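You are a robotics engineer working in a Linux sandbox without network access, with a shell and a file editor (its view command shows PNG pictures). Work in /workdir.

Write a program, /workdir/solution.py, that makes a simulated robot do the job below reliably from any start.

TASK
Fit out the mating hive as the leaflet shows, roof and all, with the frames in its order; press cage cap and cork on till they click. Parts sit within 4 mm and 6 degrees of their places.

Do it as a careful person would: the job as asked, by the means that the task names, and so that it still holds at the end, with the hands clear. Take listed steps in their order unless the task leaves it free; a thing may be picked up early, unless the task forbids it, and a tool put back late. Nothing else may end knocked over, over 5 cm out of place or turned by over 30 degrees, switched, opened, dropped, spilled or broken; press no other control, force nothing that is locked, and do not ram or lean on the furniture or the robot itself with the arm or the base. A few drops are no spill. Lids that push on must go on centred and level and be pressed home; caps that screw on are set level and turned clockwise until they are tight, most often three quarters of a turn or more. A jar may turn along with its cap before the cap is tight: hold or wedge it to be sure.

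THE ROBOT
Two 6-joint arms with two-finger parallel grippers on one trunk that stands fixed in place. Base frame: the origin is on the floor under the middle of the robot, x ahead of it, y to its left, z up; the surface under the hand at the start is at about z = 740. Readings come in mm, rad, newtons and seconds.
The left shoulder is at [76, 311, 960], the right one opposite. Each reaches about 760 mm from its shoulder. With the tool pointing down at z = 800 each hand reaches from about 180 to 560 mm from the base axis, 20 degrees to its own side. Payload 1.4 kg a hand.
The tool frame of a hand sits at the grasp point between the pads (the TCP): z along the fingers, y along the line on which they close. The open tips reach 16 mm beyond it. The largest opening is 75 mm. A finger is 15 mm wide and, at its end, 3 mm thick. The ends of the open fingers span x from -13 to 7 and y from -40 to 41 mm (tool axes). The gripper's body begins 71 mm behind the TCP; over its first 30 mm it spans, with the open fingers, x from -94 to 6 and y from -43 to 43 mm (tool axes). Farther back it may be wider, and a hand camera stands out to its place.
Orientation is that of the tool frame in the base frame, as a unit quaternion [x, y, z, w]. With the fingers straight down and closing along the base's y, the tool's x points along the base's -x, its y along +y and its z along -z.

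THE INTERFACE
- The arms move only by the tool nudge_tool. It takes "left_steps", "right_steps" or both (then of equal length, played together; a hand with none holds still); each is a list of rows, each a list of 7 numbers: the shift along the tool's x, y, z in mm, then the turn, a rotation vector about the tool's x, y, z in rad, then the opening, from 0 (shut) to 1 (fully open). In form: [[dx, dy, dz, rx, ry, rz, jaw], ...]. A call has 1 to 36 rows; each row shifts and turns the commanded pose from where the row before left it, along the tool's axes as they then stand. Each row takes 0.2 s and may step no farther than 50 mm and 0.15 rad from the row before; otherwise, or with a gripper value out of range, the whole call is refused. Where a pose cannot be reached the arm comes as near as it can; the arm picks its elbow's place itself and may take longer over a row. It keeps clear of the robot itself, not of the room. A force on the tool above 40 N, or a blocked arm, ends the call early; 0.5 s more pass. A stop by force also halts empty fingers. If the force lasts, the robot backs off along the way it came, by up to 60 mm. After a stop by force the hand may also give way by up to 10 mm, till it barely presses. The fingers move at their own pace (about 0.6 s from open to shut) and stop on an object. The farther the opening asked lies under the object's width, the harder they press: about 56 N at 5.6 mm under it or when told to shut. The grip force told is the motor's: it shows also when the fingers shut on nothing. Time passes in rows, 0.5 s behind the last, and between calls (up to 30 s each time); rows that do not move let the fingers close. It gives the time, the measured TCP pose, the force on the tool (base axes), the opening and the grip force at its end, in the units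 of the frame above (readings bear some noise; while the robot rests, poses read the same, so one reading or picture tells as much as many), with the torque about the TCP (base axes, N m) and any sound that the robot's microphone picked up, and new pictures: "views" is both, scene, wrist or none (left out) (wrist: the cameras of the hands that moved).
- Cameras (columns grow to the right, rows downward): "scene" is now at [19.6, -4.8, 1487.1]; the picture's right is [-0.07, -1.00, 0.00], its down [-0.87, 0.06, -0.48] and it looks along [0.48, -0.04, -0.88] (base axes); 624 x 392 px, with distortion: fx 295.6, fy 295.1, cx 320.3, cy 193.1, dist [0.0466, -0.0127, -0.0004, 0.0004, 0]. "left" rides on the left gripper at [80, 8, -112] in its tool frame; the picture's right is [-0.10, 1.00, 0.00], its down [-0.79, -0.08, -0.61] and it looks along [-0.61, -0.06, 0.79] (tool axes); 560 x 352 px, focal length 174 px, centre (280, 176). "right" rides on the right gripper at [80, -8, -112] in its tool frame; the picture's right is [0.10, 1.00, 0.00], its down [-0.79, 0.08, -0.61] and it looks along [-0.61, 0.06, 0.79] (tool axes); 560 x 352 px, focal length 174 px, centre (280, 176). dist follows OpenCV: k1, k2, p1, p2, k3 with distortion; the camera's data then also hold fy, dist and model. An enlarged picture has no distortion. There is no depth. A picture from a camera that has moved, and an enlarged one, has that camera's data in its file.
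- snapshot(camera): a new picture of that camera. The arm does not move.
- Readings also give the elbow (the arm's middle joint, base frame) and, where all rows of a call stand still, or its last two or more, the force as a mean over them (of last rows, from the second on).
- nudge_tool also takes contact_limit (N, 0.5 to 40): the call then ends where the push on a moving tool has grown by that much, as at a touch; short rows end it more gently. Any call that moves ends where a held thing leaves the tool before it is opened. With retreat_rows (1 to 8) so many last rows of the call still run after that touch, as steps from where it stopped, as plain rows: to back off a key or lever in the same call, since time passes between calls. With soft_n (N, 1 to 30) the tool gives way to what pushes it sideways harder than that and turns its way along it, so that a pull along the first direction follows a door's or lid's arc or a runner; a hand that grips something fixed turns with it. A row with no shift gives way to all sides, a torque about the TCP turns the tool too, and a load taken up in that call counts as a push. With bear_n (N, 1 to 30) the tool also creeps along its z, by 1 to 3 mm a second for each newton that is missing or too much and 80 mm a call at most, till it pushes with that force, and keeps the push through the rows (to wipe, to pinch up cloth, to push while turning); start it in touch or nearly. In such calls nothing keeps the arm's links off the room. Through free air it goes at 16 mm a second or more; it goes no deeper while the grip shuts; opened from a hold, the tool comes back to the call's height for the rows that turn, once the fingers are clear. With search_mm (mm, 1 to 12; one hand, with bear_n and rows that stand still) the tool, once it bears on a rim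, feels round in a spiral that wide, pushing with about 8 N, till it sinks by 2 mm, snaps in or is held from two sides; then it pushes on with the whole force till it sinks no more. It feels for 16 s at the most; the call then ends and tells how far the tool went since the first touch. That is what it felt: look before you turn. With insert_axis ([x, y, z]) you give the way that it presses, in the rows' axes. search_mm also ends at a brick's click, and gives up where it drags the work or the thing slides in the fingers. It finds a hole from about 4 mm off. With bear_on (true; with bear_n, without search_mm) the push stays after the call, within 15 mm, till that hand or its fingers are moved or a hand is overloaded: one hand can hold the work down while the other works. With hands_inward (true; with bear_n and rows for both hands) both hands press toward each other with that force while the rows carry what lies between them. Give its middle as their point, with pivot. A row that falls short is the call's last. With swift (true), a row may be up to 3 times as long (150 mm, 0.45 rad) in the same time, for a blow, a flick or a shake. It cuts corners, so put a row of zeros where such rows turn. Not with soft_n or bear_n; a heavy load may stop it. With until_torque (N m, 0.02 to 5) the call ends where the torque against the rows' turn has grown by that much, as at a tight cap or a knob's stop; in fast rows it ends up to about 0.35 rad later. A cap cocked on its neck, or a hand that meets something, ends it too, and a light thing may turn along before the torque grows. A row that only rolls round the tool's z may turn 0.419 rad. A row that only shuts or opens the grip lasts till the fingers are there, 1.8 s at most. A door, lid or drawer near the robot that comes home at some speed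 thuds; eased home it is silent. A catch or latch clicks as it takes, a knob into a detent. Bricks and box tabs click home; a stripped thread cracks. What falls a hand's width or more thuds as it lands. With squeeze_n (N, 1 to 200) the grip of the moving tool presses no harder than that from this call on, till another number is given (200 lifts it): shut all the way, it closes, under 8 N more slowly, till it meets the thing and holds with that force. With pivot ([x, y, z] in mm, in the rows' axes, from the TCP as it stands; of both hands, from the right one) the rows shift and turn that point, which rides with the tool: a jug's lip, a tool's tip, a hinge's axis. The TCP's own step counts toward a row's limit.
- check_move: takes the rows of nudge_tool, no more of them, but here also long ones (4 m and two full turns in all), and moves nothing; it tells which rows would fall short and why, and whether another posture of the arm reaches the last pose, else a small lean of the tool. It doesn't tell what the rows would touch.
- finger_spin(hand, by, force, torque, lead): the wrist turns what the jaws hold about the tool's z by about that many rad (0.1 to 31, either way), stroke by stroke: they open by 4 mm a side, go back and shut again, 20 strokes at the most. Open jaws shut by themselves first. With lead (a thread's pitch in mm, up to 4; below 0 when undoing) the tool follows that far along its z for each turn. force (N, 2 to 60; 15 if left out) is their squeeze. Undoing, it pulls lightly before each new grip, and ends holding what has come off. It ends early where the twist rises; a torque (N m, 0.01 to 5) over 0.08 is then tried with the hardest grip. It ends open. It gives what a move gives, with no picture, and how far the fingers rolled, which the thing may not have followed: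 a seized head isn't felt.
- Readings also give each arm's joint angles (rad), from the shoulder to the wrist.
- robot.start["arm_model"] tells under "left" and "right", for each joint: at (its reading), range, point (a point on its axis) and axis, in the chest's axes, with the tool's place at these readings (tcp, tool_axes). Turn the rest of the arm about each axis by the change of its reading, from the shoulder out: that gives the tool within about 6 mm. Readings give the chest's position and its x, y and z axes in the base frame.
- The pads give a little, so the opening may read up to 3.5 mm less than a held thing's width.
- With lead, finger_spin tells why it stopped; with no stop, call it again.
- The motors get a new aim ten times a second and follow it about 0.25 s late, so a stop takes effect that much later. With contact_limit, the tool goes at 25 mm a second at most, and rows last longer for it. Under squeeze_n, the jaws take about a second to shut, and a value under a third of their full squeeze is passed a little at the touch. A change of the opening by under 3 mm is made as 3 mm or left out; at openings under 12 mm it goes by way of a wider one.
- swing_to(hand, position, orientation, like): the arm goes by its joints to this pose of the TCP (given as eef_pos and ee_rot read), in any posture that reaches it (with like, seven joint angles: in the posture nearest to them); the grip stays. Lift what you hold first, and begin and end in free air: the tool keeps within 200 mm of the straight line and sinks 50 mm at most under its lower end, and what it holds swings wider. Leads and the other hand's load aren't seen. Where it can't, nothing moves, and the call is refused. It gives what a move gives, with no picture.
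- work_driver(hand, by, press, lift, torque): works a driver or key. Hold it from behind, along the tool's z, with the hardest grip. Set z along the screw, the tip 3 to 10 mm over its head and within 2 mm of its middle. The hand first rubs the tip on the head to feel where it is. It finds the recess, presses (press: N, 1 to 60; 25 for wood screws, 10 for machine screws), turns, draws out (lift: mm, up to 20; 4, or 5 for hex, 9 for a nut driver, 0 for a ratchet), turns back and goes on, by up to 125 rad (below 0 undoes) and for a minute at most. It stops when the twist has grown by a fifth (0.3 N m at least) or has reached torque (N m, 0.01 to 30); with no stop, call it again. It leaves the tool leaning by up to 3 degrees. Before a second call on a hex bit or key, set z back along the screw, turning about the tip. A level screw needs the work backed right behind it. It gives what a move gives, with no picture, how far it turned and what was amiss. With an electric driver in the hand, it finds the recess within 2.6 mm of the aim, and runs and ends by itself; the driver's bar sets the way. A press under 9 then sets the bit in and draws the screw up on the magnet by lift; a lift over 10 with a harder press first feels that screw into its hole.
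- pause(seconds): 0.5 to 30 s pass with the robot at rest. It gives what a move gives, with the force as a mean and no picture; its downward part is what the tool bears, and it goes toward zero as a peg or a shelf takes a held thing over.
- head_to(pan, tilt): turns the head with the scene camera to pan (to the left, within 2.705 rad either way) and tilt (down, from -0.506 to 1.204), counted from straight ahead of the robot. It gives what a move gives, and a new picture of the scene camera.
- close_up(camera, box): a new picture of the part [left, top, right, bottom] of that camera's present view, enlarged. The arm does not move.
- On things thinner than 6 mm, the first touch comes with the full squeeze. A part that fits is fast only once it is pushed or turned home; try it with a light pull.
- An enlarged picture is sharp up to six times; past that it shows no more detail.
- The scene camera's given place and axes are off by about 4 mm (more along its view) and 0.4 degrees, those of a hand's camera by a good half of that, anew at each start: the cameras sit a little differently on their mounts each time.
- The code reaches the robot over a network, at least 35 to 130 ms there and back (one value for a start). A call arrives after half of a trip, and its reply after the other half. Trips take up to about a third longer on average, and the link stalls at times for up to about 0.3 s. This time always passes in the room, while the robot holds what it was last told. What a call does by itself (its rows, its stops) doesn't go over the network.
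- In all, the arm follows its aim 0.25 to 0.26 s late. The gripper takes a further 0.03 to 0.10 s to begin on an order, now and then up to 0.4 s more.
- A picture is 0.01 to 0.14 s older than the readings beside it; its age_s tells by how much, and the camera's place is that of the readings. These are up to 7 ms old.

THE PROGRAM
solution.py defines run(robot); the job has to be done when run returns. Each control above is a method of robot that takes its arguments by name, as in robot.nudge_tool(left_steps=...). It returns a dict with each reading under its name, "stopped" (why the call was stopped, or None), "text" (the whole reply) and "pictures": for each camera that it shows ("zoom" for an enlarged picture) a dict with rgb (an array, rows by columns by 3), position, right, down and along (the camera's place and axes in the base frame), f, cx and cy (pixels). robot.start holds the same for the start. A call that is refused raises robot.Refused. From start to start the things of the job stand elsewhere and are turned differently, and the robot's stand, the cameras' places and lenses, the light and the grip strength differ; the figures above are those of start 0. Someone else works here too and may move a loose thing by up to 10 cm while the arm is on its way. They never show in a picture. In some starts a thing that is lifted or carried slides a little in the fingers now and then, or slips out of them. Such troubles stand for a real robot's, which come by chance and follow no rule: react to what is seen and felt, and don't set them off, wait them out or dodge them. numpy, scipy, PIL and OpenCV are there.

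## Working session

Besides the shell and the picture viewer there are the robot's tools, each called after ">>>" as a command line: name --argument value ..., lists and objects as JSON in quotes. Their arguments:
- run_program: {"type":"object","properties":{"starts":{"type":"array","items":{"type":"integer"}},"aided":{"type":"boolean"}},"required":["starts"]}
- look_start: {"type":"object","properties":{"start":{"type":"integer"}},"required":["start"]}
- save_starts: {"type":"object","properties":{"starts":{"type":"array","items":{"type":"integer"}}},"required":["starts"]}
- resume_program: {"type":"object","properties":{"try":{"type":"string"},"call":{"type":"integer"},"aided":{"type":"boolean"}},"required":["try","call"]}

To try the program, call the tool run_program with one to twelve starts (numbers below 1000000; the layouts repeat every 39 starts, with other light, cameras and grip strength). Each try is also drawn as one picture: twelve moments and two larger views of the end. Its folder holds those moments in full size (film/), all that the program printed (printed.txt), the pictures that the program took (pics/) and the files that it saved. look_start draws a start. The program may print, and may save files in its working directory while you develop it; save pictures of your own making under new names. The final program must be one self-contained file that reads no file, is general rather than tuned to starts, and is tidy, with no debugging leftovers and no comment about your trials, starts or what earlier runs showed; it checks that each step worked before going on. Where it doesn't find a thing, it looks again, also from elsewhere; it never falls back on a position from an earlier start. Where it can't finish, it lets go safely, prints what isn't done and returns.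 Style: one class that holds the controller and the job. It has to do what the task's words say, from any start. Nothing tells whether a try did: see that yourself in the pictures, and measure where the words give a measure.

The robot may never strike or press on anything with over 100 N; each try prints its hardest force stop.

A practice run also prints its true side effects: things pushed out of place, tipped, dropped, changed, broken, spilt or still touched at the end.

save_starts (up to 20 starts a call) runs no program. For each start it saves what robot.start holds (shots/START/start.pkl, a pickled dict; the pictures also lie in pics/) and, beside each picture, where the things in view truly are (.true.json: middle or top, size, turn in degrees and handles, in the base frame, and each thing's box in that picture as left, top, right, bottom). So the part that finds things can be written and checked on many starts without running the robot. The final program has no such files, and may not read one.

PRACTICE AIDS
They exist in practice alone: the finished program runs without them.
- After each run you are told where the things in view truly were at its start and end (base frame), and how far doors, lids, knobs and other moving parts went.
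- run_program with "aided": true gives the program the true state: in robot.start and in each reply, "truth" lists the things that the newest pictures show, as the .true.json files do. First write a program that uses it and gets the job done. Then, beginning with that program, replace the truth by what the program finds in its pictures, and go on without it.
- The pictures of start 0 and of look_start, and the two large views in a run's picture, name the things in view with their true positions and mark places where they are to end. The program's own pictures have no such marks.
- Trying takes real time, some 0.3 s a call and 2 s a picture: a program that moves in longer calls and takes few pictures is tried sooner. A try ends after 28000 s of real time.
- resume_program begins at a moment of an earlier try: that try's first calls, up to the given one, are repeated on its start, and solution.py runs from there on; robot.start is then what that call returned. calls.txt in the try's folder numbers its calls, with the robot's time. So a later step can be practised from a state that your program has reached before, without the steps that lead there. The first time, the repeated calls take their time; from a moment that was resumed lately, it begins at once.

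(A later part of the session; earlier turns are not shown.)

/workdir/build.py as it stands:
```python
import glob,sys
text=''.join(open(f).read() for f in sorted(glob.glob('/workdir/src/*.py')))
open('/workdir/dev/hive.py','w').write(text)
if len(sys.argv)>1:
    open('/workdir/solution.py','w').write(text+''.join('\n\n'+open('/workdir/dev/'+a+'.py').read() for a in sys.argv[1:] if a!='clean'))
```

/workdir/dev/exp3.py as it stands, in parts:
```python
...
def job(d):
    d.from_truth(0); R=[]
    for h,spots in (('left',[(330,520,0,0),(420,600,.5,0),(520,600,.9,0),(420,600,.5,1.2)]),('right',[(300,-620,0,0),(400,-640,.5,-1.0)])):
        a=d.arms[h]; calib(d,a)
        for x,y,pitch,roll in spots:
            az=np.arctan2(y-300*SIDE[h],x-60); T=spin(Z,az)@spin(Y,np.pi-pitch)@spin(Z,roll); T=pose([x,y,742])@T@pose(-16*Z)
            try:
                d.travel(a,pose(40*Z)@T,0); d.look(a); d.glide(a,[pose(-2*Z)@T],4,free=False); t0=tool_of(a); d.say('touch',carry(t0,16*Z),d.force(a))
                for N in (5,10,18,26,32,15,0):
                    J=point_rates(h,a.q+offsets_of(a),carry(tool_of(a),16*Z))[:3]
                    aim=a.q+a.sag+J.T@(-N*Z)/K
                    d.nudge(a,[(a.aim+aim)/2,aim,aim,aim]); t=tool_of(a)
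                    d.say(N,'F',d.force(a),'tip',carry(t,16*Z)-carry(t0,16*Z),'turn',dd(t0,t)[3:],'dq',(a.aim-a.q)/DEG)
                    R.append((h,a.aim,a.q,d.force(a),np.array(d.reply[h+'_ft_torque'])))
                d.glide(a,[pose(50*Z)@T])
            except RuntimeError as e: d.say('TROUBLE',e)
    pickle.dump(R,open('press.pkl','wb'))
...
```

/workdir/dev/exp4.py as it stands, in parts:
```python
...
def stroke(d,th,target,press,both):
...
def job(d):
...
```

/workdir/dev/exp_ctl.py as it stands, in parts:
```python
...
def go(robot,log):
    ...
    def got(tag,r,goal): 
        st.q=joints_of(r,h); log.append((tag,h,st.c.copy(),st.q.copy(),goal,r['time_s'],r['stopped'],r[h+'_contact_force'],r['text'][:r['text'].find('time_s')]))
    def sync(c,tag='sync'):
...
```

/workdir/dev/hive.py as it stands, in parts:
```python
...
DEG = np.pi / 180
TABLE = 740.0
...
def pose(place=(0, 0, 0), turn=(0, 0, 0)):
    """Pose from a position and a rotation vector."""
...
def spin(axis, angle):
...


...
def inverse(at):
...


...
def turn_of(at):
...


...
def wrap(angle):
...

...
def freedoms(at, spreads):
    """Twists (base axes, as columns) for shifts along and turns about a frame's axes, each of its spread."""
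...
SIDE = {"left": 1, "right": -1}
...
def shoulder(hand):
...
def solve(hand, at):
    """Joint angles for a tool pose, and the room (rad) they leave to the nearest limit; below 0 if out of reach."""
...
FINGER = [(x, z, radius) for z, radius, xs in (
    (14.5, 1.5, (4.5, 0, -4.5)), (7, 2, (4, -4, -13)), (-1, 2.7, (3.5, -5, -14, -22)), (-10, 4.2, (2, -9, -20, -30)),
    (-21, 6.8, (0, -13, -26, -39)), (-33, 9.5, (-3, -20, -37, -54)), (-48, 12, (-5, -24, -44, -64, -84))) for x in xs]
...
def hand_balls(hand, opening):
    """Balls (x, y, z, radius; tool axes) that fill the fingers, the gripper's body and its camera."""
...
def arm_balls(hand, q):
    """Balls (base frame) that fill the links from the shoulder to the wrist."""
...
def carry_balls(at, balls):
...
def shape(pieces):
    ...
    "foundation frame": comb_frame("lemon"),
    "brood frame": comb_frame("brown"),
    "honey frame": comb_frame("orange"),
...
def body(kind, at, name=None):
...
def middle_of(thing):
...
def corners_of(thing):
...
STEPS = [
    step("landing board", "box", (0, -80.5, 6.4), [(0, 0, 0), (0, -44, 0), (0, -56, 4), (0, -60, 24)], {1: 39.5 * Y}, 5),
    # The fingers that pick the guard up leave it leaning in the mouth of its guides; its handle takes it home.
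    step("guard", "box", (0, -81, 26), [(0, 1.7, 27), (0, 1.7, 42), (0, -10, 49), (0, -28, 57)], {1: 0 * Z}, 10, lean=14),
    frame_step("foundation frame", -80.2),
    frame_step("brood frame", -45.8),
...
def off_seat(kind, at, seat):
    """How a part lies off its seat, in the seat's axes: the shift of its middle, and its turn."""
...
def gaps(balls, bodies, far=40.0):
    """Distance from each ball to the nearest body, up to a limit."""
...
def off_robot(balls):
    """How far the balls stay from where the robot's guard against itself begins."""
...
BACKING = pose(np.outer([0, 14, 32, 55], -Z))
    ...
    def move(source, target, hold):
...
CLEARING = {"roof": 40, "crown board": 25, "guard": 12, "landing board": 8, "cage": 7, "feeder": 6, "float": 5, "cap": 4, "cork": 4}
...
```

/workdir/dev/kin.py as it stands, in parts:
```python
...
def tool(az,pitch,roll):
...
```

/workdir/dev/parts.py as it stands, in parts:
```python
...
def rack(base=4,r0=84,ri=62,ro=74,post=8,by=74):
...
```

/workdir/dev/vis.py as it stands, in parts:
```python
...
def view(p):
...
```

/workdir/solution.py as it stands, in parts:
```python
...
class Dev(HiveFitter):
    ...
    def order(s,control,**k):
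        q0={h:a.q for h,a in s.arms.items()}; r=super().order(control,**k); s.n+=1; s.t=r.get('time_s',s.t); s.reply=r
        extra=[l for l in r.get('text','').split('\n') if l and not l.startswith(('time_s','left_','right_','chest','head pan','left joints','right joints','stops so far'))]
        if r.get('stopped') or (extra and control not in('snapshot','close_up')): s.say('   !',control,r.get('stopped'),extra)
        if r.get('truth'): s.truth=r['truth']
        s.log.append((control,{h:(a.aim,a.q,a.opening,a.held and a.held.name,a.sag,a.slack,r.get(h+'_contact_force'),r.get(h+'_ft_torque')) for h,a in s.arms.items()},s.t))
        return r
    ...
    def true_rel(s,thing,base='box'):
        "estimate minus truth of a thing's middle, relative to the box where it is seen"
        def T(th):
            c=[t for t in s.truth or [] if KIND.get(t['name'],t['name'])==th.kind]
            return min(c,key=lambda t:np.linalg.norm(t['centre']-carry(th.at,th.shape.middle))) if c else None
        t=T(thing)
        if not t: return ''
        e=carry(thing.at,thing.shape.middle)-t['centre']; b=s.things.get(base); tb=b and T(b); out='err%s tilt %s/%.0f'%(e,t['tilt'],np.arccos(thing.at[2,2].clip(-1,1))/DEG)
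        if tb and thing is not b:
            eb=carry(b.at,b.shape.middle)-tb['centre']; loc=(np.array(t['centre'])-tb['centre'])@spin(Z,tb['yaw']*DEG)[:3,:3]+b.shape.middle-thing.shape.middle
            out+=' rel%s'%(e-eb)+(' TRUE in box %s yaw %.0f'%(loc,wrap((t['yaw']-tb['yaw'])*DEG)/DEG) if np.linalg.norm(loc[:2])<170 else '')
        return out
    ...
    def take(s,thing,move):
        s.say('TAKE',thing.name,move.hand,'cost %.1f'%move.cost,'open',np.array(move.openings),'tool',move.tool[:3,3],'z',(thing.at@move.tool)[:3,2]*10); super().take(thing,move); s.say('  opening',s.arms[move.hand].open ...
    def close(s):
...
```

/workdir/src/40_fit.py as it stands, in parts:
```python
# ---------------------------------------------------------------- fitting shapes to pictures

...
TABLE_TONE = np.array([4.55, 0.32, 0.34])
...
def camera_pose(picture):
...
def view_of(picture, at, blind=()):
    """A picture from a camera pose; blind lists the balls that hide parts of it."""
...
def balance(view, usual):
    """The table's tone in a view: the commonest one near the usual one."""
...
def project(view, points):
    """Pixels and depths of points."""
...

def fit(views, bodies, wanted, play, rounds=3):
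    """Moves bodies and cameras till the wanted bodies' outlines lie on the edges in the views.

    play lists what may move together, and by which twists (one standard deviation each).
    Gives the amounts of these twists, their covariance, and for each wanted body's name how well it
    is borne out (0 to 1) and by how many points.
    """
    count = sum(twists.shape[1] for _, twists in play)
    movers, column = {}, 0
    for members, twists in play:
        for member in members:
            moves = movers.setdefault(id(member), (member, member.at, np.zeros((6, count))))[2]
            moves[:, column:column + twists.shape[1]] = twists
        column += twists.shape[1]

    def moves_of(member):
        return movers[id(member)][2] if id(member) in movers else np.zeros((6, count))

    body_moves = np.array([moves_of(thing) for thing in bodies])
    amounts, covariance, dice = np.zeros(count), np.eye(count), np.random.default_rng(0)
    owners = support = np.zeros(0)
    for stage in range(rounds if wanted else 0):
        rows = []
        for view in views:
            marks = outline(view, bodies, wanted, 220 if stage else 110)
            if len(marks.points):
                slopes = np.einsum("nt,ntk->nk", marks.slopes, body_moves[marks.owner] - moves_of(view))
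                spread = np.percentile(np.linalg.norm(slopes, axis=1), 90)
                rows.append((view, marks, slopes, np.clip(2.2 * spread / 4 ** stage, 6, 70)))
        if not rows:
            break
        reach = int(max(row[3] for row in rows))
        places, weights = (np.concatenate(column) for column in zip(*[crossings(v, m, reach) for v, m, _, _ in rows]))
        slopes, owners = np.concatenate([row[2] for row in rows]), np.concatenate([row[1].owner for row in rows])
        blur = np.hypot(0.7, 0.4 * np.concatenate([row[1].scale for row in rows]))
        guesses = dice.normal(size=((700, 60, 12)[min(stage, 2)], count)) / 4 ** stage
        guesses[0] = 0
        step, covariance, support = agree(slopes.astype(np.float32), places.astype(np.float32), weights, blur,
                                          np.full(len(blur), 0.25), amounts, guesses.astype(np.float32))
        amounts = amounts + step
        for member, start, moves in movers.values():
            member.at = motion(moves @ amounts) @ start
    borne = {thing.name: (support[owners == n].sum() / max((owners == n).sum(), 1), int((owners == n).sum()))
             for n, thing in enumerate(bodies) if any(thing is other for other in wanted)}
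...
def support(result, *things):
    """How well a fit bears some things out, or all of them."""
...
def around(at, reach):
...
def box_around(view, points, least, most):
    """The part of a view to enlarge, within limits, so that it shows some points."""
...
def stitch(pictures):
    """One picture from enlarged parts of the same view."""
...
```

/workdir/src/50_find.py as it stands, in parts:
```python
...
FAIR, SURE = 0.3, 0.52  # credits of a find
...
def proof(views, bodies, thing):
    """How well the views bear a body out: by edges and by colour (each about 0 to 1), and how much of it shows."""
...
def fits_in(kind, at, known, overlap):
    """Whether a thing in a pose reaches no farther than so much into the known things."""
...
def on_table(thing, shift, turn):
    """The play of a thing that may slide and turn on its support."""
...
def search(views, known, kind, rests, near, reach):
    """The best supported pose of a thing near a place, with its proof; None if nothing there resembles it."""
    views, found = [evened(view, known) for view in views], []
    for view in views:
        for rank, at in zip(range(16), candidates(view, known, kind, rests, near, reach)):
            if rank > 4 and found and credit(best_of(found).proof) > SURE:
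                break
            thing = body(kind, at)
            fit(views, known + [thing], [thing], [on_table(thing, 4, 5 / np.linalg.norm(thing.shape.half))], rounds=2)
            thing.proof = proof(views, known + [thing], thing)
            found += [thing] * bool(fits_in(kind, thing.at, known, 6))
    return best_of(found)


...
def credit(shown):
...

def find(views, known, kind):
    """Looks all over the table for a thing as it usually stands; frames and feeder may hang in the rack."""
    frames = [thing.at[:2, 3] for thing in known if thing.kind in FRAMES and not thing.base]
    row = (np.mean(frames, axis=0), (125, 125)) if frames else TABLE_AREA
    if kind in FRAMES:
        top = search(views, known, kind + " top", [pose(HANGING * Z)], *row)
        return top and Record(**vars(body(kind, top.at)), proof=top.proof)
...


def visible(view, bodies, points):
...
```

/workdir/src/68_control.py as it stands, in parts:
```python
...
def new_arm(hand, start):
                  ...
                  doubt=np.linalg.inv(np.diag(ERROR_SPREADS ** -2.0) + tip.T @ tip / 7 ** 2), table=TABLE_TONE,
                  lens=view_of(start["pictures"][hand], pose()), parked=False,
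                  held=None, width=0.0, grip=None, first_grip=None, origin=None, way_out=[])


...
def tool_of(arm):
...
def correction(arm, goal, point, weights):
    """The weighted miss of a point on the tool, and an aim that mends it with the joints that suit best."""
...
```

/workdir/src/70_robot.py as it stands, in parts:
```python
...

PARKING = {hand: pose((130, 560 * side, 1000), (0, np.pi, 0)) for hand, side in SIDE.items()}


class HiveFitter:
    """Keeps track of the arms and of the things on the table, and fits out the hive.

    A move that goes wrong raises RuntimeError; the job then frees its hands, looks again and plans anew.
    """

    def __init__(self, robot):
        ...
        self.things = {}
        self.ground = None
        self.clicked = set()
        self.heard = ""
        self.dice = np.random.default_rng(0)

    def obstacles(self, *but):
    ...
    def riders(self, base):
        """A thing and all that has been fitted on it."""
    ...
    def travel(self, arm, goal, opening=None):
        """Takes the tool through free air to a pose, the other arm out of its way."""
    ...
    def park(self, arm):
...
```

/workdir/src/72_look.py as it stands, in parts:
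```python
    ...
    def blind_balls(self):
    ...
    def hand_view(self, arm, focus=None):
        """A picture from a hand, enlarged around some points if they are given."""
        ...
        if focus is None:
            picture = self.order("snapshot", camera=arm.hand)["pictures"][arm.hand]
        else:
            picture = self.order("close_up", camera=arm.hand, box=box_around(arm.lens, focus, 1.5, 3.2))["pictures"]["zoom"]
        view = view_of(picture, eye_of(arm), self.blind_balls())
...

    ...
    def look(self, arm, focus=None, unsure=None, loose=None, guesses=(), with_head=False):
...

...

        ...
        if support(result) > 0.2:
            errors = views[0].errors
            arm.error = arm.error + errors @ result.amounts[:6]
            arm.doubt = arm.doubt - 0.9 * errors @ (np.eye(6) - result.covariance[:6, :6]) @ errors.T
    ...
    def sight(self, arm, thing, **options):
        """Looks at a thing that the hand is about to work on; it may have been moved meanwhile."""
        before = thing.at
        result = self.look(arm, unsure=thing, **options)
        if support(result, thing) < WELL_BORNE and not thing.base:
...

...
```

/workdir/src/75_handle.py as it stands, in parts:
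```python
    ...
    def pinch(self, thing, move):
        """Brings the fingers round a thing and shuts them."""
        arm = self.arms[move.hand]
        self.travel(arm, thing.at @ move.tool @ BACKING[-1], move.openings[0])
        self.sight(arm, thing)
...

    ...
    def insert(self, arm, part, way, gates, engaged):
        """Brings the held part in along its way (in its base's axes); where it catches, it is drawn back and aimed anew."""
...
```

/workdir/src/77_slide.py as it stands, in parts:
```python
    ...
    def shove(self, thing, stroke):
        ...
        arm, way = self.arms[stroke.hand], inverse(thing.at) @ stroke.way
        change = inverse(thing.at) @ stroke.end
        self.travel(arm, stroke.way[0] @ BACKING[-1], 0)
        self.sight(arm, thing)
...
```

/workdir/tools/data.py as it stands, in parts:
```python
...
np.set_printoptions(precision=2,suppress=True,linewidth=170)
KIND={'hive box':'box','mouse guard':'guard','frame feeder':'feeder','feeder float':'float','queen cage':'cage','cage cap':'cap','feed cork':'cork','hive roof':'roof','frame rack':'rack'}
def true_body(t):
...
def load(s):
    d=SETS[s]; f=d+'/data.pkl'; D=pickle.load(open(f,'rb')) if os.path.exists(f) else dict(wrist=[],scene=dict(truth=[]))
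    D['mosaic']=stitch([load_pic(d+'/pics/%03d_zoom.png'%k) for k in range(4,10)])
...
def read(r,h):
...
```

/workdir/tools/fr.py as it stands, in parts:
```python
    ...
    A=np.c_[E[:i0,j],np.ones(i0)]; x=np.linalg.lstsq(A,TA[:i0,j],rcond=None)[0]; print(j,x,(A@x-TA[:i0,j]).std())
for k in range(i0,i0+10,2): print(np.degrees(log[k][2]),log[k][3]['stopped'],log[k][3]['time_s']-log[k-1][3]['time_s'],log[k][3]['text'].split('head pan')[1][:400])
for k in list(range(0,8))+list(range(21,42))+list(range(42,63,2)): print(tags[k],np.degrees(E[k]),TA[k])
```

View /workdir/start0/pics/000_scene.png

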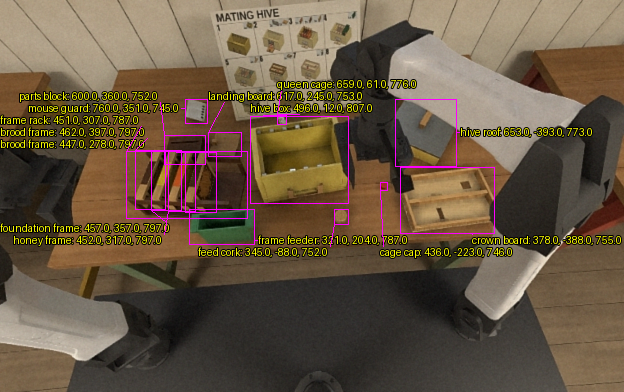

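```bash
cd /workdir && python3 - <<'E'
import re
def sub(f,a,b,n=1):
    s=open(f).read(); assert s.count(a)>=1,(f,a); open(f,'w').write(s.replace(a,b) if n==0 else s.replace(a,b,n))
sub('src/40_fit.py','def fit(views, bodies, wanted, play, rounds=3):','def fit(views, bodies, wanted, play, stages=(0, 1, 2)):')
sub('src/40_fit.py','for stage in range(rounds if wanted else 0):','for stage in stages if wanted else ():')
sub('src/40_fit.py','[min(stage, 2)]','[stage]')
sub('src/40_fit.py','(one standard deviation each).\n','(one standard deviation each); later stages search more narrowly.\n')
sub('src/50_find.py','rounds=2)','stages=(0, 1))')
sub('src/50_find.py','''def find(views, known, kind):
    """Looks all over the table for a thing as it usually stands; frames and feeder may hang in the rack."""''','''def find(views, known, kind):
    """Looks all over the table for a thing as it usually stands; frames and feeder may hang in the rack."""''')
s=open('src/50_find.py').read()
s+='''

def sharpness(view, bodies, points):
    """How well (0 to 1) a view would show small things at some points."""
    return visible(view, bodies, points) * (1.3 * view.f / np.linalg.norm(points - view.at[:3, 3], axis=1)).clip(max=1)


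def choose_viewpoint(arm, points, needs, obstacles, dice):
    """The tool pose from which a hand's camera shows the neediest points best, and its merit."""
    tips = dice.uniform((220, -600, 850), (660, 600, 1020), (4000, 3))
    azimuths = np.arctan2(*(tips - shoulder(arm.hand)).T[1::-1])
    tools = (pose(tips) @ spin(Z, azimuths) @ spin(Y, np.pi - dice.uniform(-0.3, 0.8, len(tips)))
             @ spin(Z, dice.uniform(-1.6, 1.6, len(tips))))
    tools = tools[solve(arm.hand, tools)[1] > 0.25][:600]
    hands = carry_balls(tools, hand_balls(arm.hand, arm.opening))
    balls = np.concatenate([hands, arm_balls(arm.hand, solve(arm.hand, tools)[0])[:, 3:]], 1)
    clear = np.flatnonzero((gaps(balls, obstacles, 50.0).min(1) > 45) & (off_robot(balls) > 25))
    views = [Record(**{**vars(arm.lens), "at": tools[k] @ arm.mount, "blind": hands[k, :2 * len(FINGER)]}) for k in clear]
    likely = np.argsort([-needs @ sharpness(view, [], points) for view in views])[:60]
    merit, best = max((needs @ sharpness(views[k], obstacles, points), k) for k in likely)
    return Record(arm=arm, tool=tools[clear[best]], merit=merit)
'''
open('src/50_find.py','w').write(s)
sub('src/70_robot.py','        self.ground = None\n','        self.ground = None\n        self.at_hand = None\n')
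sub('src/72_look.py','''        before = thing.at
        result = self.look(arm, unsure=thing, **options)''','''        before = thing.at
        result = self.look(arm, unsure=thing, **options)''')
sub('src/75_handle.py','''        arm = self.arms[move.hand]
        self.travel(arm, thing.at @ move.tool @ BACKING[-1], move.openings[0])''','''        arm, self.at_hand = self.arms[move.hand], thing
        self.travel(arm, thing.at @ move.tool @ BACKING[-1], move.openings[0])''')
sub('src/77_slide.py','''        change = inverse(thing.at) @ stroke.end
''','''        change, self.at_hand = inverse(thing.at) @ stroke.end, thing
''')
sub('src/68_control.py','parked=False,','parked=False, calibrated=False,')
sub('src/72_look.py','''            errors = views[0].errors
''','''            errors, arm.calibrated = views[0].errors, True
''')
sub('src/70_robot.py','''PARKING = {hand: pose((130, 560 * side, 1000), (0, np.pi, 0)) for hand, side in SIDE.items()}
''','''PARKING = {hand: pose((130, 560 * side, 1000), (0, np.pi, 0)) for hand, side in SIDE.items()}
OVERVIEW = np.array([(300, 640, TABLE), (300, -660, TABLE), (190, 0, TABLE), (800, 0, TABLE + 90)])
TABLE_SPOTS = np.array(list(product(np.arange(230, 830, 25), np.arange(-575, 576, 25), [TABLE + 10])))
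LARGE = ("box", "roof", "crown board", "leaflet", "foundation frame", "honey frame", "brood frame", "second brood frame",
         "rack", "feeder", "parts block")
SMALL = ("cap", "cork", "landing board", "float", "cage", "guard")
KINDS = {name: name for name in LARGE + SMALL} | {part.name: part.kind for part in STEPS}
''')
E
cat > src/73_survey.py <<'E'


    # ------------------------------------------------------------ surveying

    def overview(self):
        """Views of the whole table from the head: a sharp one, stitched from enlarged parts, and a wide one."""
        for arm in self.arms.values():
            self.park(arm)
        if self.head:
            picture = self.order("snapshot", camera="scene")["pictures"]["scene"]
        else:
            picture = self.order("head_to", pan=0, tilt=0.95)["pictures"]["scene"]
        wide = view_of(picture, self.head.at if self.head else camera_pose(picture), self.blind_balls())
        pixels = project(wide, OVERVIEW)[0].clip(0, wide.size)
        tile = np.ceil((np.ptp(pixels, axis=0) / [24, 10]).max()) * np.array([8, 5])
        first = (pixels.min(0) + pixels.max(0) - tile * [3, 2]).clip(0, 2 * (wide.size - tile * [3, 2])) // 2
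        tiles = [self.order("close_up", camera="scene", box=np.r_[corner, corner + tile].astype(int).tolist())["pictures"]["zoom"]
                 for corner in first + tile * list(product(range(3), range(2)))]
        sharp = view_of(stitch(tiles), wide.at, wide.blind)
        sharp.table = wide.table = balance(sharp, TABLE_TONE)
        self.head = wide
        return sharp, wide

    def align(self, view):
        """Fits the head's pose and the things to each other; their sizes tell how the head stands to the table."""
        wanted = [thing for thing in self.things.values() if thing.kind != "leaflet" and not thing.base]
        play = [(self.riders(thing), on_table(thing, 15, 3 * DEG)[1]) for thing in wanted]
        play.append(([view], freedoms(view.at, [3, 3, 5, 0.4 * DEG, 0.4 * DEG, 0.4 * DEG])))
        fit([view], list(self.things.values()), wanted, play, (2, 2, 2))
        self.head.at = view.at

    def seek(self, names, views, least):
        """Searches views for missing things and keeps those that earn some credit, best first; gives the doubtful finds."""
        finds = {name: find(views, self.obstacles(), KINDS[name]) for name in names if name not in self.things}
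        doubtful = []
        for name, thing in sorted(((n, t) for n, t in finds.items() if t), key=lambda entry: -credit(entry[1].proof)):
            if credit(thing.proof) > least and fits_in(thing.kind, thing.at, self.obstacles(), 6):
                thing.name, self.things[name] = name, thing
            else:
                doubtful.append(thing)
        return doubtful

    def peek(self, points, needs, arms):
        """Looks from the best of some hands at the neediest points; gives a wide view and an enlarged one."""
        best = max((choose_viewpoint(arm, points, needs, self.obstacles(), self.dice) for arm in arms), key=lambda v: v.merit)
        self.travel(best.arm, best.tool)
        if not best.arm.calibrated:
            self.look(best.arm)
        wide = self.look(best.arm).views[0]
        gains = needs * sharpness(wide, self.obstacles(), points)
        centre = points[np.argmax((np.linalg.norm(points[:, None] - points, axis=2) < 100) @ gains)]
        return [wide, self.hand_view(best.arm, around(pose(centre), 110))]

    def recheck(self, view):
        """Follows the things that have slid, and forgets those that should show but don't."""
        for thing in self.obstacles():
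            shown = proof([view], self.obstacles(), thing)
            if not thing.base and thing.kind in ("box", *CLEARING) and shown.share > 0.6 and credit(shown) < FAIR:
                if self.refind(thing, [view], 125) < 0.2 and thing.kind != "box":
                    del self.things[thing.name]

    def survey(self):
        """Looks over the table, from the head and then from the hands, till every part is found."""
        sharp, wide = self.overview()
        self.recheck(sharp)
        views, unseen, first = [sharp], np.ones(len(TABLE_SPOTS)), self.ground is None
        for turn in range(9):
            doubtful = []
            for name in LARGE:
                if name != "feeder" or "rack" in self.things:
                    doubtful += self.seek([name], views + [wide] * (name == "leaflet"), FAIR - 0.02 * turn)
            if first and not turn:
                self.align(sharp)
            doubtful += self.seek(SMALL, views, SURE - 0.025 * turn)
            missing = [name for name in KINDS if name not in self.things and (first and turn < 4 or name in ("box", *(p.name for p in STEPS)))]
            uncalibrated = [arm for arm in self.arms.values() if not arm.calibrated]
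            if not missing and not uncalibrated:
                if first:
                    self.ground = ConvexHull(np.concatenate([corners_of(thing)[:, :2] for thing in self.obstacles()])).equations
                return True
            unseen *= (1 - 0.95 * sharpness(views[-1], self.obstacles(), TABLE_SPOTS)) * (
                gaps(np.c_[TABLE_SPOTS, 0 * unseen], self.obstacles()) > 5)
            marks = [(corner, 0.3 * bool(uncalibrated)) for thing in self.obstacles() for corner in thing.at[:3, 3] + 1.02 * (corners_of(thing)[:8] - thing.at[:3, 3])]
            marks += [(corners_of(thing).max(0) * Z + middle_of(thing) * [1, 1, 0], 60 * credit(thing.proof)) for thing in doubtful]
            views[1:] = self.peek(np.array([*TABLE_SPOTS, *(point for point, _ in marks)]),
                                  np.r_[unseen, [need for _, need in marks]], uncalibrated or self.arms.values())
        raise RuntimeError("nothing is seen of the " + ", ".join(missing))
E
cat > dev/hooks.py <<'E'
import pickle, time, traceback, json
np.set_printoptions(precision=1,suppress=True,linewidth=200)
KIND={'hive box':'box','mouse guard':'guard','frame feeder':'feeder','feeder float':'float','queen cage':'cage','cage cap':'cap','feed cork':'cork','hive roof':'roof','frame rack':'rack'}
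def dd(A,B): return np.r_[B[:3,3]-A[:3,3],turn_of(B@inverse(A))/DEG]
def V(v,p=1): return '['+' '.join(('%.*f'%(p,x)).replace('-0.0','0').replace('.0','') if p else '%d'%round(x) for x in v)+']'
class Dev(HiveFitter):
    def __init__(s,robot):
        s.f=open('log.txt','w'); s.log=[]; s.t=0; s.n=0; s.truth=[]; s.t0=time.time(); s.looks=[]; s.np=0; s.alltruth={}
        super().__init__(robot)
    def say(s,*a): print('%d|%.0f'%(s.n,s.t),*a,file=s.f,flush=True)
    def state(s):
        return dict(things={n:(t.kind,t.at,t.base) for n,t in s.things.items()},ground=s.ground,clicked=set(s.clicked),head=s.head and Record(**{**vars(s.head),'image':None}),
            arms={h:{**vars(a),'held':a.held and a.held.name,'lens':None,'origin':a.origin} for h,a in s.arms.items()},n=s.n,t=s.t)
    def restore(s,S):
        s.things={n:Record(**{**vars(body(k,at,n)),'base':b}) for n,(k,at,b) in S['things'].items()}; s.ground,s.clicked,s.head,s.n=S['ground'],S['clicked'],S['head'],S['n']
        for h,a in S['arms'].items(): vars(s.arms[h]).update({**a,'lens':s.arms[h].lens,'held':a['held'] and s.things[a['held']]})
    def order(s,control,**k):
        s.n+=1
        try: r=super().order(control,**k)
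        except RuntimeError: s.n-=1; raise
        s.t=r.get('time_s',s.t); s.reply=r
        extra=[l for l in r.get('text','').split('\n') if l and not l.startswith(('time_s','left_','right_','chest','head pan','left joints','right joints','stops so far'))]
        if r.get('stopped') or (extra and control not in('snapshot','close_up','head_to')): s.say('   !',control,r.get('stopped'),extra)
        if r.get('truth') is not None and r.get('pictures'):
            s.truth=r['truth']
            for t in s.truth: s.alltruth[t['name']+(str(np.round(np.array(t['centre'])/15)) if t['name']=='brood frame' else '')]=t
        s.log.append((s.n,control,{h:(a.aim,a.q,a.opening,a.held and a.held.name,a.sag,a.slack,r.get(h+'_contact_force'),r.get(h+'_ft_torque')) for h,a in s.arms.items()},s.t))
        return r
    def force(s,arm): return V(s.reply.get(arm.hand+'_contact_force',[0]),0)
    def true_rel(s,thing,truth=None):
        "estimate minus truth of a thing's middle, relative to the box where it is seen"
        def T(th):
            c=[t for t in truth or s.truth or [] if KIND.get(t['name'],t['name'])==th.kind]
            return min(c,key=lambda t:np.linalg.norm(t['centre']-middle_of(th))) if c else None
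        t=T(thing)
        if not t: return ''
        e=middle_of(thing)-t['centre']; b=s.things.get('box'); tb=b and T(b); out='err'+V(e); tilt=np.arccos(thing.at[2,2].clip(-1,1))/DEG
        if t['tilt'] or tilt>2: out+=' tilt %s/%.0f'%(t['tilt'],tilt)
        if tb and thing is not b:
            eb=middle_of(b)-tb['centre']; loc=(np.array(t['centre'])-tb['centre'])@spin(Z,tb['yaw']*DEG)[:3,:3]+b.shape.middle-thing.shape.middle
            if np.linalg.norm(loc[:2])<150: out='rel'+V((e-eb)@b.at[:3,:3])+out[out.index(']')+1:]+' TRUE%s y%.0f'%(V(loc),wrap((t['yaw']-tb['yaw'])*DEG)/DEG)
        return out
    def look(s,arm,focus=None,unsure=None,loose=None,guesses=(),with_head=False):
        e0=tool_of(arm); g0=arm.grip if arm.held else None; pre=s.state(); t=time.time()
        r=super().look(arm,focus,unsure,loose,guesses,with_head); ch=[t for t in [arm.held,unsure,loose] if t]
        s.looks.append(dict(n=s.n,hand=arm.hand,pre=pre,post=s.state(),unsure=unsure and unsure.name,loose=loose and loose.name,guesses=guesses,views=[Record(**{**vars(v),'image':None}) for v in r.views],truth=s.truth))
        s.say('  look',arm.hand[0],V(dd(e0,tool_of(arm))),'' if g0 is None else 'grip'+V(dd(pose(),inverse(arm.grip)@g0)),'%.2f'%support(r),' ; '.join('%s %.2f %s'%(t.name[:5],support(r,t),s.true_rel(t)) for t in ch))
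        return r
    def settle(s,arm,goal,point,weights,within,tries=5):
        m0=correction(arm,goal,point,weights)[0]; n=s.n; super().settle(arm,goal,point,weights,within,tries)
        if s.n>n: s.say('  settle %.1f>%.1f/%d'%(m0,correction(arm,goal,point,weights)[0],s.n-n))
    def pinch(s,thing,move):
        s.say('PINCH',thing.name,move.hand,'cost %.1f'%move.cost,'open',V(move.openings,0),'tool',V(move.tool[:3,3],0),'z',V((thing.at@move.tool)[:3,2]*10,0),'at',V(middle_of(thing),0))
        try: return super().pinch(thing,move)
        finally: s.say('  opening',s.arms[move.hand].opening)
    def feed(s,arm,at,point):
        ok=super().feed(arm,at,point); s.say('  feed',ok,V(dd(at,arm.held.at)),s.force(arm)); return ok
    def press(s,arm,force,till):
        a=tool_of(arm); super().press(arm,force,till); s.say('  press',V(dd(a,tool_of(arm))),s.force(arm),s.heard)
    def drag(s,thing,route): s.say('DRAG',thing.name,V(dd(route[0],route[-1]),0)); super().drag(thing,route)
    def shove(s,thing,st): s.say('SHOVE',thing.name,V(dd(thing.at,st.end),0)); a=thing.at; super().shove(thing,st); s.say('  shoved',V(dd(a,thing.at),0))
    def move_to_stop(s,thing,m): s.say('STOP',thing.name,V(m.join[0,:3,3],0)); super().move_to_stop(thing,m)
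    def refind(s,thing,views,reach): a=thing.at; c=super().refind(thing,views,reach); s.say('  refind',thing.name,'%.2f'%c,V(dd(a,thing.at),0),s.true_rel(thing)); return c
    def inspect(s,arm,part):
        ok=super().inspect(arm,part); sh,tu=off_seat(part.kind,s.things[part.name].at,s.things[part.base].at@part.seat); s.say('RESULT',part.name,ok,V(sh),V(tu/DEG)); return ok
    def seek(s,names,views,least):
        had=set(s.things); d=super().seek(names,views,least); T=list(s.alltruth.values())
        new=[t for n,t in s.things.items() if n not in had]
        if new or d: s.say('  seek',' ; '.join('%s%s %.2f %s'%('?'*any(t is o for o in d),t.name[:9],credit(t.proof),s.true_rel(t,T)) for t in new+d))
        return d
    def survey(s):
        s.say('SURVEY'); first=not s.head; ok=super().survey()
        if first: s.leaf()
        return ok
    def leaf(s):
        if 'leaflet' in s.things:
            p=s.order('close_up',camera='scene',box=box_around(s.head,corners_of(s.things['leaflet']),2,6))['pictures']['zoom']; cv2.imwrite('leaf.png',p['rgb'][...,::-1])
    def persist(s,action):
        def logged():
            pickle.dump(s.state(),open('state%d.pkl'%s.n,'wb'))
            try: return action()
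            except RuntimeError as e: s.say('TROUBLE',e); raise
        return super().persist(logged)
    def close(s):
        pickle.dump(dict(log=s.log,looks=s.looks),open('data.pkl','wb')); s.say('real %.0f cpu %.0f'%(time.time()-s.t0,time.process_time()))
def main(robot,job):
    d=Dev(robot)
    try: job(d)
    except Exception: d.say(traceback.format_exc()); print('CRASH',traceback.format_exc()[-300:])
    finally: d.close()
E
cat > dev/full.py <<'E'
def run(robot): main(robot,lambda d:d.run())
E
cat > dev/surv.py <<'E'
def run(robot): main(robot,lambda d:d.persist(d.survey))
E
python3 build.py hooks surv && python3 -c "import sys; sys.path.insert(0,'.'); import solution" && sed -i 's/rounds=2/stages=(0,1)/' tools/*.py
```

```text
(no output)
```

>>> run_program --starts '[0,10,5,19]' --aided true

```text
start 0: the program ran to its end; ended at 39 s after 19 calls; force stops 0; side effects: none; picture: runs/022_start0/film.png
truly, at the start (base frame, mm): hive box middle [496.0, 12.0, 807.0], turned -83.0 degrees; landing board middle [617.0, 245.0, 753.0], turned 170.0 degrees; mouse guard middle [760.0, 351.0, 745.0], turned -179.0 degrees; foundation frame middle [457.0, 357.0, 797.0], turned -97.0 degrees; brood frame middle [447.0, 278.0, 797.0], turned -97.0 degrees; brood frame middle [462.0, 397.0, 797.0], turned -97.0 degrees; honey frame middle [452.0, 317.0, 797.0], turned -97.0 degrees; frame feeder middle [321.0, 204.0, 787.0], turned 1.0 degrees; feeder float middle [642.0, -65.0, 782.0], turned 1.0 degrees; crown board middle [378.0, -388.0, 755.0], turned -86.0 degrees; queen cage middle [659.0, 61.0, 776.0], turned 108.0 degrees; hive roof middle [653.0, -393.0, 773.0], turned -35.0 degrees; cage cap middle [436.0, -223.0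, 746.0], turned 62.0 degrees; feed cork middle [345.0, -88.0, 752.0], turned -13.0 degrees; frame rack middle [451.0, 307.0, 787.0], turned -97.0 degrees; parts block middle [600.0, 360.0, 752.0], turned -90.0 degrees
truly, at the end (base frame, mm): hive box middle [496.0, 12.0, 807.0], turned -83.0 degrees; landing board middle [617.0, 245.0, 753.0], turned 170.0 degrees; mouse guard middle [760.0, 351.0, 745.0], turned -179.0 degrees; foundation frame middle [457.0, 357.0, 797.0], turned -97.0 degrees; brood frame middle [447.0, 278.0, 797.0], turned -97.0 degrees; brood frame middle [462.0, 397.0, 797.0], turned -97.0 degrees; honey frame middle [452.0, 317.0, 797.0], turned -97.0 degrees; frame feeder middle [321.0, 204.0, 787.0], turned 1.0 degrees; feeder float middle [642.0, -65.0, 782.0], turned 1.0 degrees; crown board middle [378.0, -388.0, 755.0], turned -86.0 degrees; queen cage middle [659.0, 61.0, 776.0], turned 108.0 degrees; hive roof middle [653.0, -393.0, 773.0], turned -35.0 degrees; cage cap middle [436.0, -223.0, 746.0], turned 62.0 degrees; feed cork middle [345.0, -88.0, 752.0], turned -13.0 degrees; leaflet middle [834.0, 16.0, 873.0], turned -84.0 degrees

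start 10: the program ran to its end; ended at 92 s after 29 calls; force stops 0; side effects: none; picture: runs/022_start10/film.png
truly, at the start (base frame, mm): hive box middle [383.0, -87.0, 807.0], turned -94.0 degrees; landing board middle [566.0, -30.0, 753.0], turned -21.0 degrees; mouse guard middle [428.0, 351.0, 745.0], turned 104.0 degrees; foundation frame middle [278.0, 236.0, 797.0], turned -85.0 degrees; brood frame middle [284.0, 156.0, 797.0], turned -85.0 degrees; brood frame middle [275.0, 276.0, 797.0], turned -85.0 degrees; honey frame middle [281.0, 196.0, 797.0], turned -85.0 degrees; frame feeder middle [289.0, 101.0, 797.0], turned -85.0 degrees; feeder float middle [224.0, -114.0, 782.0], turned 21.0 degrees; crown board middle [301.0, -442.0, 755.0], turned -75.0 degrees; queen cage middle [269.0, 356.0, 776.0], turned -85.0 degrees; hive roof middle [583.0, -481.0, 773.0], turned -148.0 degrees; feed cork middle [256.0, -261.0, 752.0], turned 176.0 degrees; frame rack middle [282.0, 186.0, 787.0], turned -85.0 degrees; parts block middle [500.0, 260.0, 752.0], turned -90.0 degrees
truly, at the end (base frame, mm): hive box middle [383.0, -87.0, 807.0], turned -94.0 degrees; landing board middle [566.0, -30.0, 753.0], turned -21.0 degrees; mouse guard middle [428.0, 351.0, 745.0], turned 104.0 degrees; foundation frame middle [278.0, 236.0, 797.0], turned -85.0 degrees; brood frame middle [284.0, 156.0, 797.0], turned -85.0 degrees; brood frame middle [275.0, 276.0, 797.0], turned -85.0 degrees; honey frame middle [281.0, 196.0, 797.0], turned -85.0 degrees; frame feeder middle [289.0, 101.0, 797.0], turned -85.0 degrees; feeder float middle [224.0, -114.0, 782.0], turned 21.0 degrees; crown board middle [301.0, -442.0, 755.0], turned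 -75.0 degrees; queen cage middle [269.0, 356.0, 776.0], turned -85.0 degrees; hive roof middle [583.0, -481.0, 773.0], turned -148.0 degrees; feed cork middle [256.0, -261.0, 752.0], turned 176.0 degrees; parts block middle [500.0, 260.0, 752.0], turned -90.0 degrees; frame rack middle [282.0, 186.0, 787.0], turned -85.0 degrees

start 5: the program ran to its end; ended at 40 s after 19 calls; force stops 0; side effects: none; picture: runs/022_start5/film.png
truly, at the start (base frame, mm): hive box middle [577.0, -67.0, 807.0], turned 95.0 degrees; landing board middle [680.0, 192.0, 753.0], turned 66.0 degrees; mouse guard middle [541.0, 258.0, 745.0], turned 106.0 degrees; foundation frame middle [408.0, 303.0, 797.0], turned -87.0 degrees; brood frame middle [412.0, 223.0, 797.0], turned -87.0 degrees; brood frame middle [406.0, 343.0, 797.0], turned -87.0 degrees; honey frame middle [410.0, 263.0, 797.0], turned -87.0 degrees; frame feeder middle [403.0, -87.0, 787.0], turned 178.0 degrees; feeder float middle [338.0, 42.0, 782.0], turned 4.0 degrees; crown board middle [450.0, -450.0, 755.0], turned -66.0 degrees; queen cage middle [575.0, 355.0, 776.0], turned 96.0 degrees; hive roof middle [701.0, -433.0, 773.0], turned -98.0 degrees; cage cap middle [506.0, -274.0, 746.0], turned 159.0 degrees; feed cork middle [332.0, -210.0, 752.0], turned 82.0 degrees; frame rack middle [410.0, 253.0, 787.0], turned -87.0 degrees
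truly, at the end (base frame, mm): hive box middle [577.0, -67.0, 807.0], turned 95.0 degrees; landing board middle [680.0, 192.0, 753.0], turned 66.0 degrees; mouse guard middle [541.0, 258.0, 745.0], turned 106.0 degrees; foundation frame middle [408.0, 303.0, 797.0], turned -87.0 degrees; brood frame middle [412.0, 223.0, 797.0], turned -87.0 degrees; brood frame middle [406.0, 343.0, 797.0], turned -87.0 degrees; honey frame middle [410.0, 263.0, 797.0], turned -87.0 degrees; frame feeder middle [403.0, -87.0, 787.0], turned 178.0 degrees; feeder float middle [338.0, 42.0, 782.0], turned 4.0 degrees; crown board middle [450.0, -450.0, 755.0], turned -66.0 degrees; queen cage middle [575.0, 355.0, 776.0], turned 96.0 degrees; hive roof middle [701.0, -433.0, 773.0], turned -98.0 degrees; cage cap middle [506.0, -274.0, 746.0], turned 159.0 degrees; feed cork middle [332.0, -210.0, 752.0], turned 82.0 degrees; leaflet middle [863.0, -45.0, 873.0], turned -88.0 degrees

start 19: the program ran to its end; ended at 42 s after 19 calls; force stops 0; side effects: none; picture: runs/022_start19/film.png
truly, at the start (base frame, mm): hive box middle [508.0, 60.0, 807.0], turned 166.0 degrees; landing board middle [660.0, 238.0, 753.0], turned -12.0 degrees; mouse guard middle [495.0, 257.0, 745.0], turned -76.0 degrees; foundation frame middle [320.0, 430.0, 797.0], turned -86.0 degrees; brood frame middle [325.0, 350.0, 797.0], turned -86.0 degrees; brood frame middle [317.0, 470.0, 797.0], turned -86.0 degrees; honey frame middle [323.0, 390.0, 797.0], turned -86.0 degrees; frame feeder middle [329.0, 295.0, 797.0], turned -86.0 degrees; feeder float middle [276.0, 116.0, 782.0], turned 45.0 degrees; crown board middle [308.0, -360.0, 755.0], turned -88.0 degrees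; queen cage middle [447.0, 399.0, 776.0], turned -45.0 degrees; hive roof middle [520.0, -292.0, 773.0], turned -100.0 degrees; cage cap middle [317.0, -124.0, 746.0], turned -89.0 degrees; feed cork middle [330.0, -53.0, 752.0], turned -128.0 degrees; frame rack middle [323.0, 380.0, 787.0], turned -86.0 degrees; parts block middle [550.0, 410.0, 752.0], turned -90.0 degrees
truly, at the end (base frame, mm): hive box middle [508.0, 60.0, 807.0], turned 166.0 degrees; landing board middle [660.0, 238.0, 753.0], turned -12.0 degrees; mouse guard middle [495.0, 257.0, 745.0], turned -76.0 degrees; foundation frame middle [320.0, 430.0, 797.0], turned -86.0 degrees; brood frame middle [325.0, 350.0, 797.0], turned -86.0 degrees; brood frame middle [317.0, 470.0, 797.0], turned -86.0 degrees; honey frame middle [323.0, 390.0, 797.0], turned -86.0 degrees; frame feeder middle [329.0, 295.0, 797.0], turned -86.0 degrees; feeder float middle [276.0, 116.0, 782.0], turned 45.0 degrees; crown board middle [308.0, -360.0, 755.0], turned -88.0 degrees; queen cage middle [447.0, 399.0, 776.0], turned -45.0 degrees; hive roof middle [520.0, -292.0, 773.0], turned -100.0 degrees; cage cap middle [317.0, -124.0, 746.0], turned -89.0 degrees; feed cork middle [330.0, -53.0, 752.0], turned -128.0 degrees; frame rack middle [323.0, 380.0, 787.0], turned -86.0 degrees
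```

```bash
cd /workdir && for s in 0 10 5 19; do echo == $s; cut -c1-330 runs/022_start$s/log.txt | grep -v "seek [a-z].* 0\.[6-9][0-9] err\[[^;]*$" ; done
```

```text
== 0
0|0 SURVEY
9|8   seek box 0.52 err[0.4 4.5 0.5]
9|8   seek crown boa 0.51 err[0.8 5.1 0]
9|8   seek leaflet 0.55 
9|8   seek rack 0.37 
9|8   seek parts blo 0.77 
9|8   seek guard 0.70 err[-2.9 4 1.3] tilt 60/60 ; cork 0.69 err[-3.1 1.9 0] ; cap 0.68 err[-1.2 1.4 0] ; cage 0.53 err[-1.7 3 0.5] ; landing b 0.53 err[-2.1 3.1 0] ; ?float 0.23 err[-179.2 663.9 0]
11|24   look l [-1.8 -2.6 -2.4 0.6 3.8 -4.7]  0.58 
12|24   look l [0.6 0.8 0 0.2 -0.1 0.1]  0.61 
13|24   seek ?float 0.23 err[-177.6 664.7 0]
16|37   look r [-1.5 -0.5 -3.6 -1.5 1.9 2.6]  0.63 
17|37   look r [0.5 -0.1 -0.1 -0.2 -0.1 0]  0.62 
18|37   seek float 0.57 err[-0.1 4 0]
19|37 real 65 cpu 20
== 10
0|0 SURVEY
9|10   seek box 0.50 err[7.5 -11.3 0.5]
9|10   seek roof 0.50 err[8 -16.9 0]
9|10   seek crown boa 0.57 err[5.4 -13.4 0]
9|10   seek leaflet 0.47 
9|10   seek foundatio 0.49 err[8.1 -10.3 0]
9|10   seek honey fra 0.58 err[8 -9.8 0]
9|10   seek brood fra 0.59 err[8.1 -10.4 0]
9|10   seek second br 0.54 err[8.2 -9.8 0]
9|10   seek ?rack 0.15 err[7.5 6.9 0]
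9|10   seek parts blo 0.74 
9|10   seek guard 0.79 err[6.3 -7.6 1.3] tilt 60/60 ; cork 0.72 err[1.5 -7.7 0] ; cage 0.56 err[7 -6.2 0.5] ; ?landing b 0.50 err[4.7 -9.5 0] ; ?float 0.42 err[3.9 -7.4 0] ; ?cap 0.08 
11|28   look l [1.8 -2.8 1.8 3.4 2.1 2.1]  0.52 
12|28   look l [0.4 0.1 0 0.1 0.1 0.1]  0.51 
13|28   seek ?rack 0.19 err[6.2 -7 0]
13|28   seek landing b 0.51 err[4.8 -9.4 0] ; ?float 0.35 err[4 -7.4 0] ; ?cap 0.15 
16|47   look r [0.5 -6.1 -2.1 -1.4 2 -1.2]  0.55 
17|47   look r [0.6 0.2 -0.1 0 -0.1 0]  0.56 
18|47   seek ?rack 0.21 err[6.4 -6.9 0]
18|47   seek cap 0.49 rel[1.5 -0.4 -0.5] TRUE[32.7 130.1 0.5] y121 ; ?float 0.37 err[3.9 -7.3 0]
20|60   look r [-0.7 -7 -3.3 -0.5 -0.4 0.4]  0.32 
21|60   seek ?rack 0.15 err[4.8 -3.9 0]
21|60   seek ?float 0.18 err[1.3 -7.9 0]
24|76   look l [-2 -2.1 -4.2 -1 0.4 -0.1]  0.25 
25|76   seek ?rack 0.17 err[6 -7.1 0]
25|76   seek ?float 0.20 err[150 602 0]
27|85   look l [-4.2 -5.5 -9.1 0.1 0.8 -0.7]  0.57 
28|85   seek rack 0.25 err[6.3 -5.6 0]
28|85   seek feeder 0.59 err[5 -6.7 0]
28|85   seek float 0.42 err[3.9 -7.4 0]
29|85 real 146 cpu 52
== 5
0|0 SURVEY
9|8   seek box 0.50 err[7.5 -4.7 0.5]
9|8   seek roof 0.57 err[6.7 -6.6 0]
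9|8   seek leaflet 0.42 
9|8   seek foundatio 0.52 err[8.4 -2.4 0]
9|8   seek honey fra 0.56 err[8.3 -2.4 0]
9|8   seek rack 0.47 
9|8   seek parts blo 0.56 
9|8   seek cork 0.73 err[1 -5 0] ; cap 0.65 err[2.1 -5.9 0] ; cage 0.61 err[6.8 -3.4 0.5] ; landing b 0.60 err[4.2 -5.1 0] ; float 0.57 err[3.1 -4.4 0] ; ?guard 0.17 err[-311.7 201.6 1.3] tilt 60/60
11|26   look l [1.2 -1.3 2.5 -2.4 -1.8 2.6]  0.63 
12|26   look l [0.1 0.4 -0.1 0.1 0 -0.1]  0.63 
13|26   seek guard 0.50 err[5.1 -3.9 1.3] tilt 60/60
16|40   look r [-1.6 -12.7 -3.3 -0.6 2.1 -2.9]  0.62 
17|40   look r [0.3 -0.4 -0.1 -0.1 0 0]  0.69 
19|40 real 68 cpu 19
== 19
0|0 SURVEY
9|8   seek box 0.48 err[0.9 -3.3 0.5]
9|8   seek roof 0.56 err[1.4 -2.2 0]
9|8   seek crown boa 0.55 err[0.8 -1.3 0]
9|8   seek leaflet 0.44 
9|8   seek foundatio 0.58 err[1.4 -4.9 0]
9|8   seek honey fra 0.59 err[1 -4.4 0]
9|8   seek brood fra 0.59 err[1.6 -4.2 0]
9|8   seek second br 0.56 err[1.7 -5.6 0]
9|8   seek ?rack 0.28 err[3.2 -3 0]
9|8   seek parts blo 0.72 
9|8   seek cap 0.71 err[-5.2 -2.8 0] ; cork 0.68 err[-5.5 -1.7 0] ; guard 0.62 err[-3.6 -1.6 1.3] tilt 60/60 ; landing b 0.61 err[-2.7 -2.7 0] ; float 0.60 err[-3.7 -1.1 0] ; cage 0.53 err[-1.7 -0.8 0.5]
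11|26   look l [-4.3 1.9 3.1 -1.4 -2.3 2.4]  0.56 
12|26   look l [0.1 0 -0.2 0 -0.1 0]  0.58 
13|26   seek ?rack 0.19 err[-2.1 0.4 0]
16|38   look r [-3.7 -3 1 -0.9 -0.5 -1.2]  0.60 
17|38   look r [0.5 -0.1 0.5 0 -0.3 0]  0.61 
18|38   seek rack 0.33 err[-1.9 0.4 0]
19|38 real 71 cpu 21
```

```bash
cd /workdir && python3 build.py hooks full
```

```text
(no output)
```

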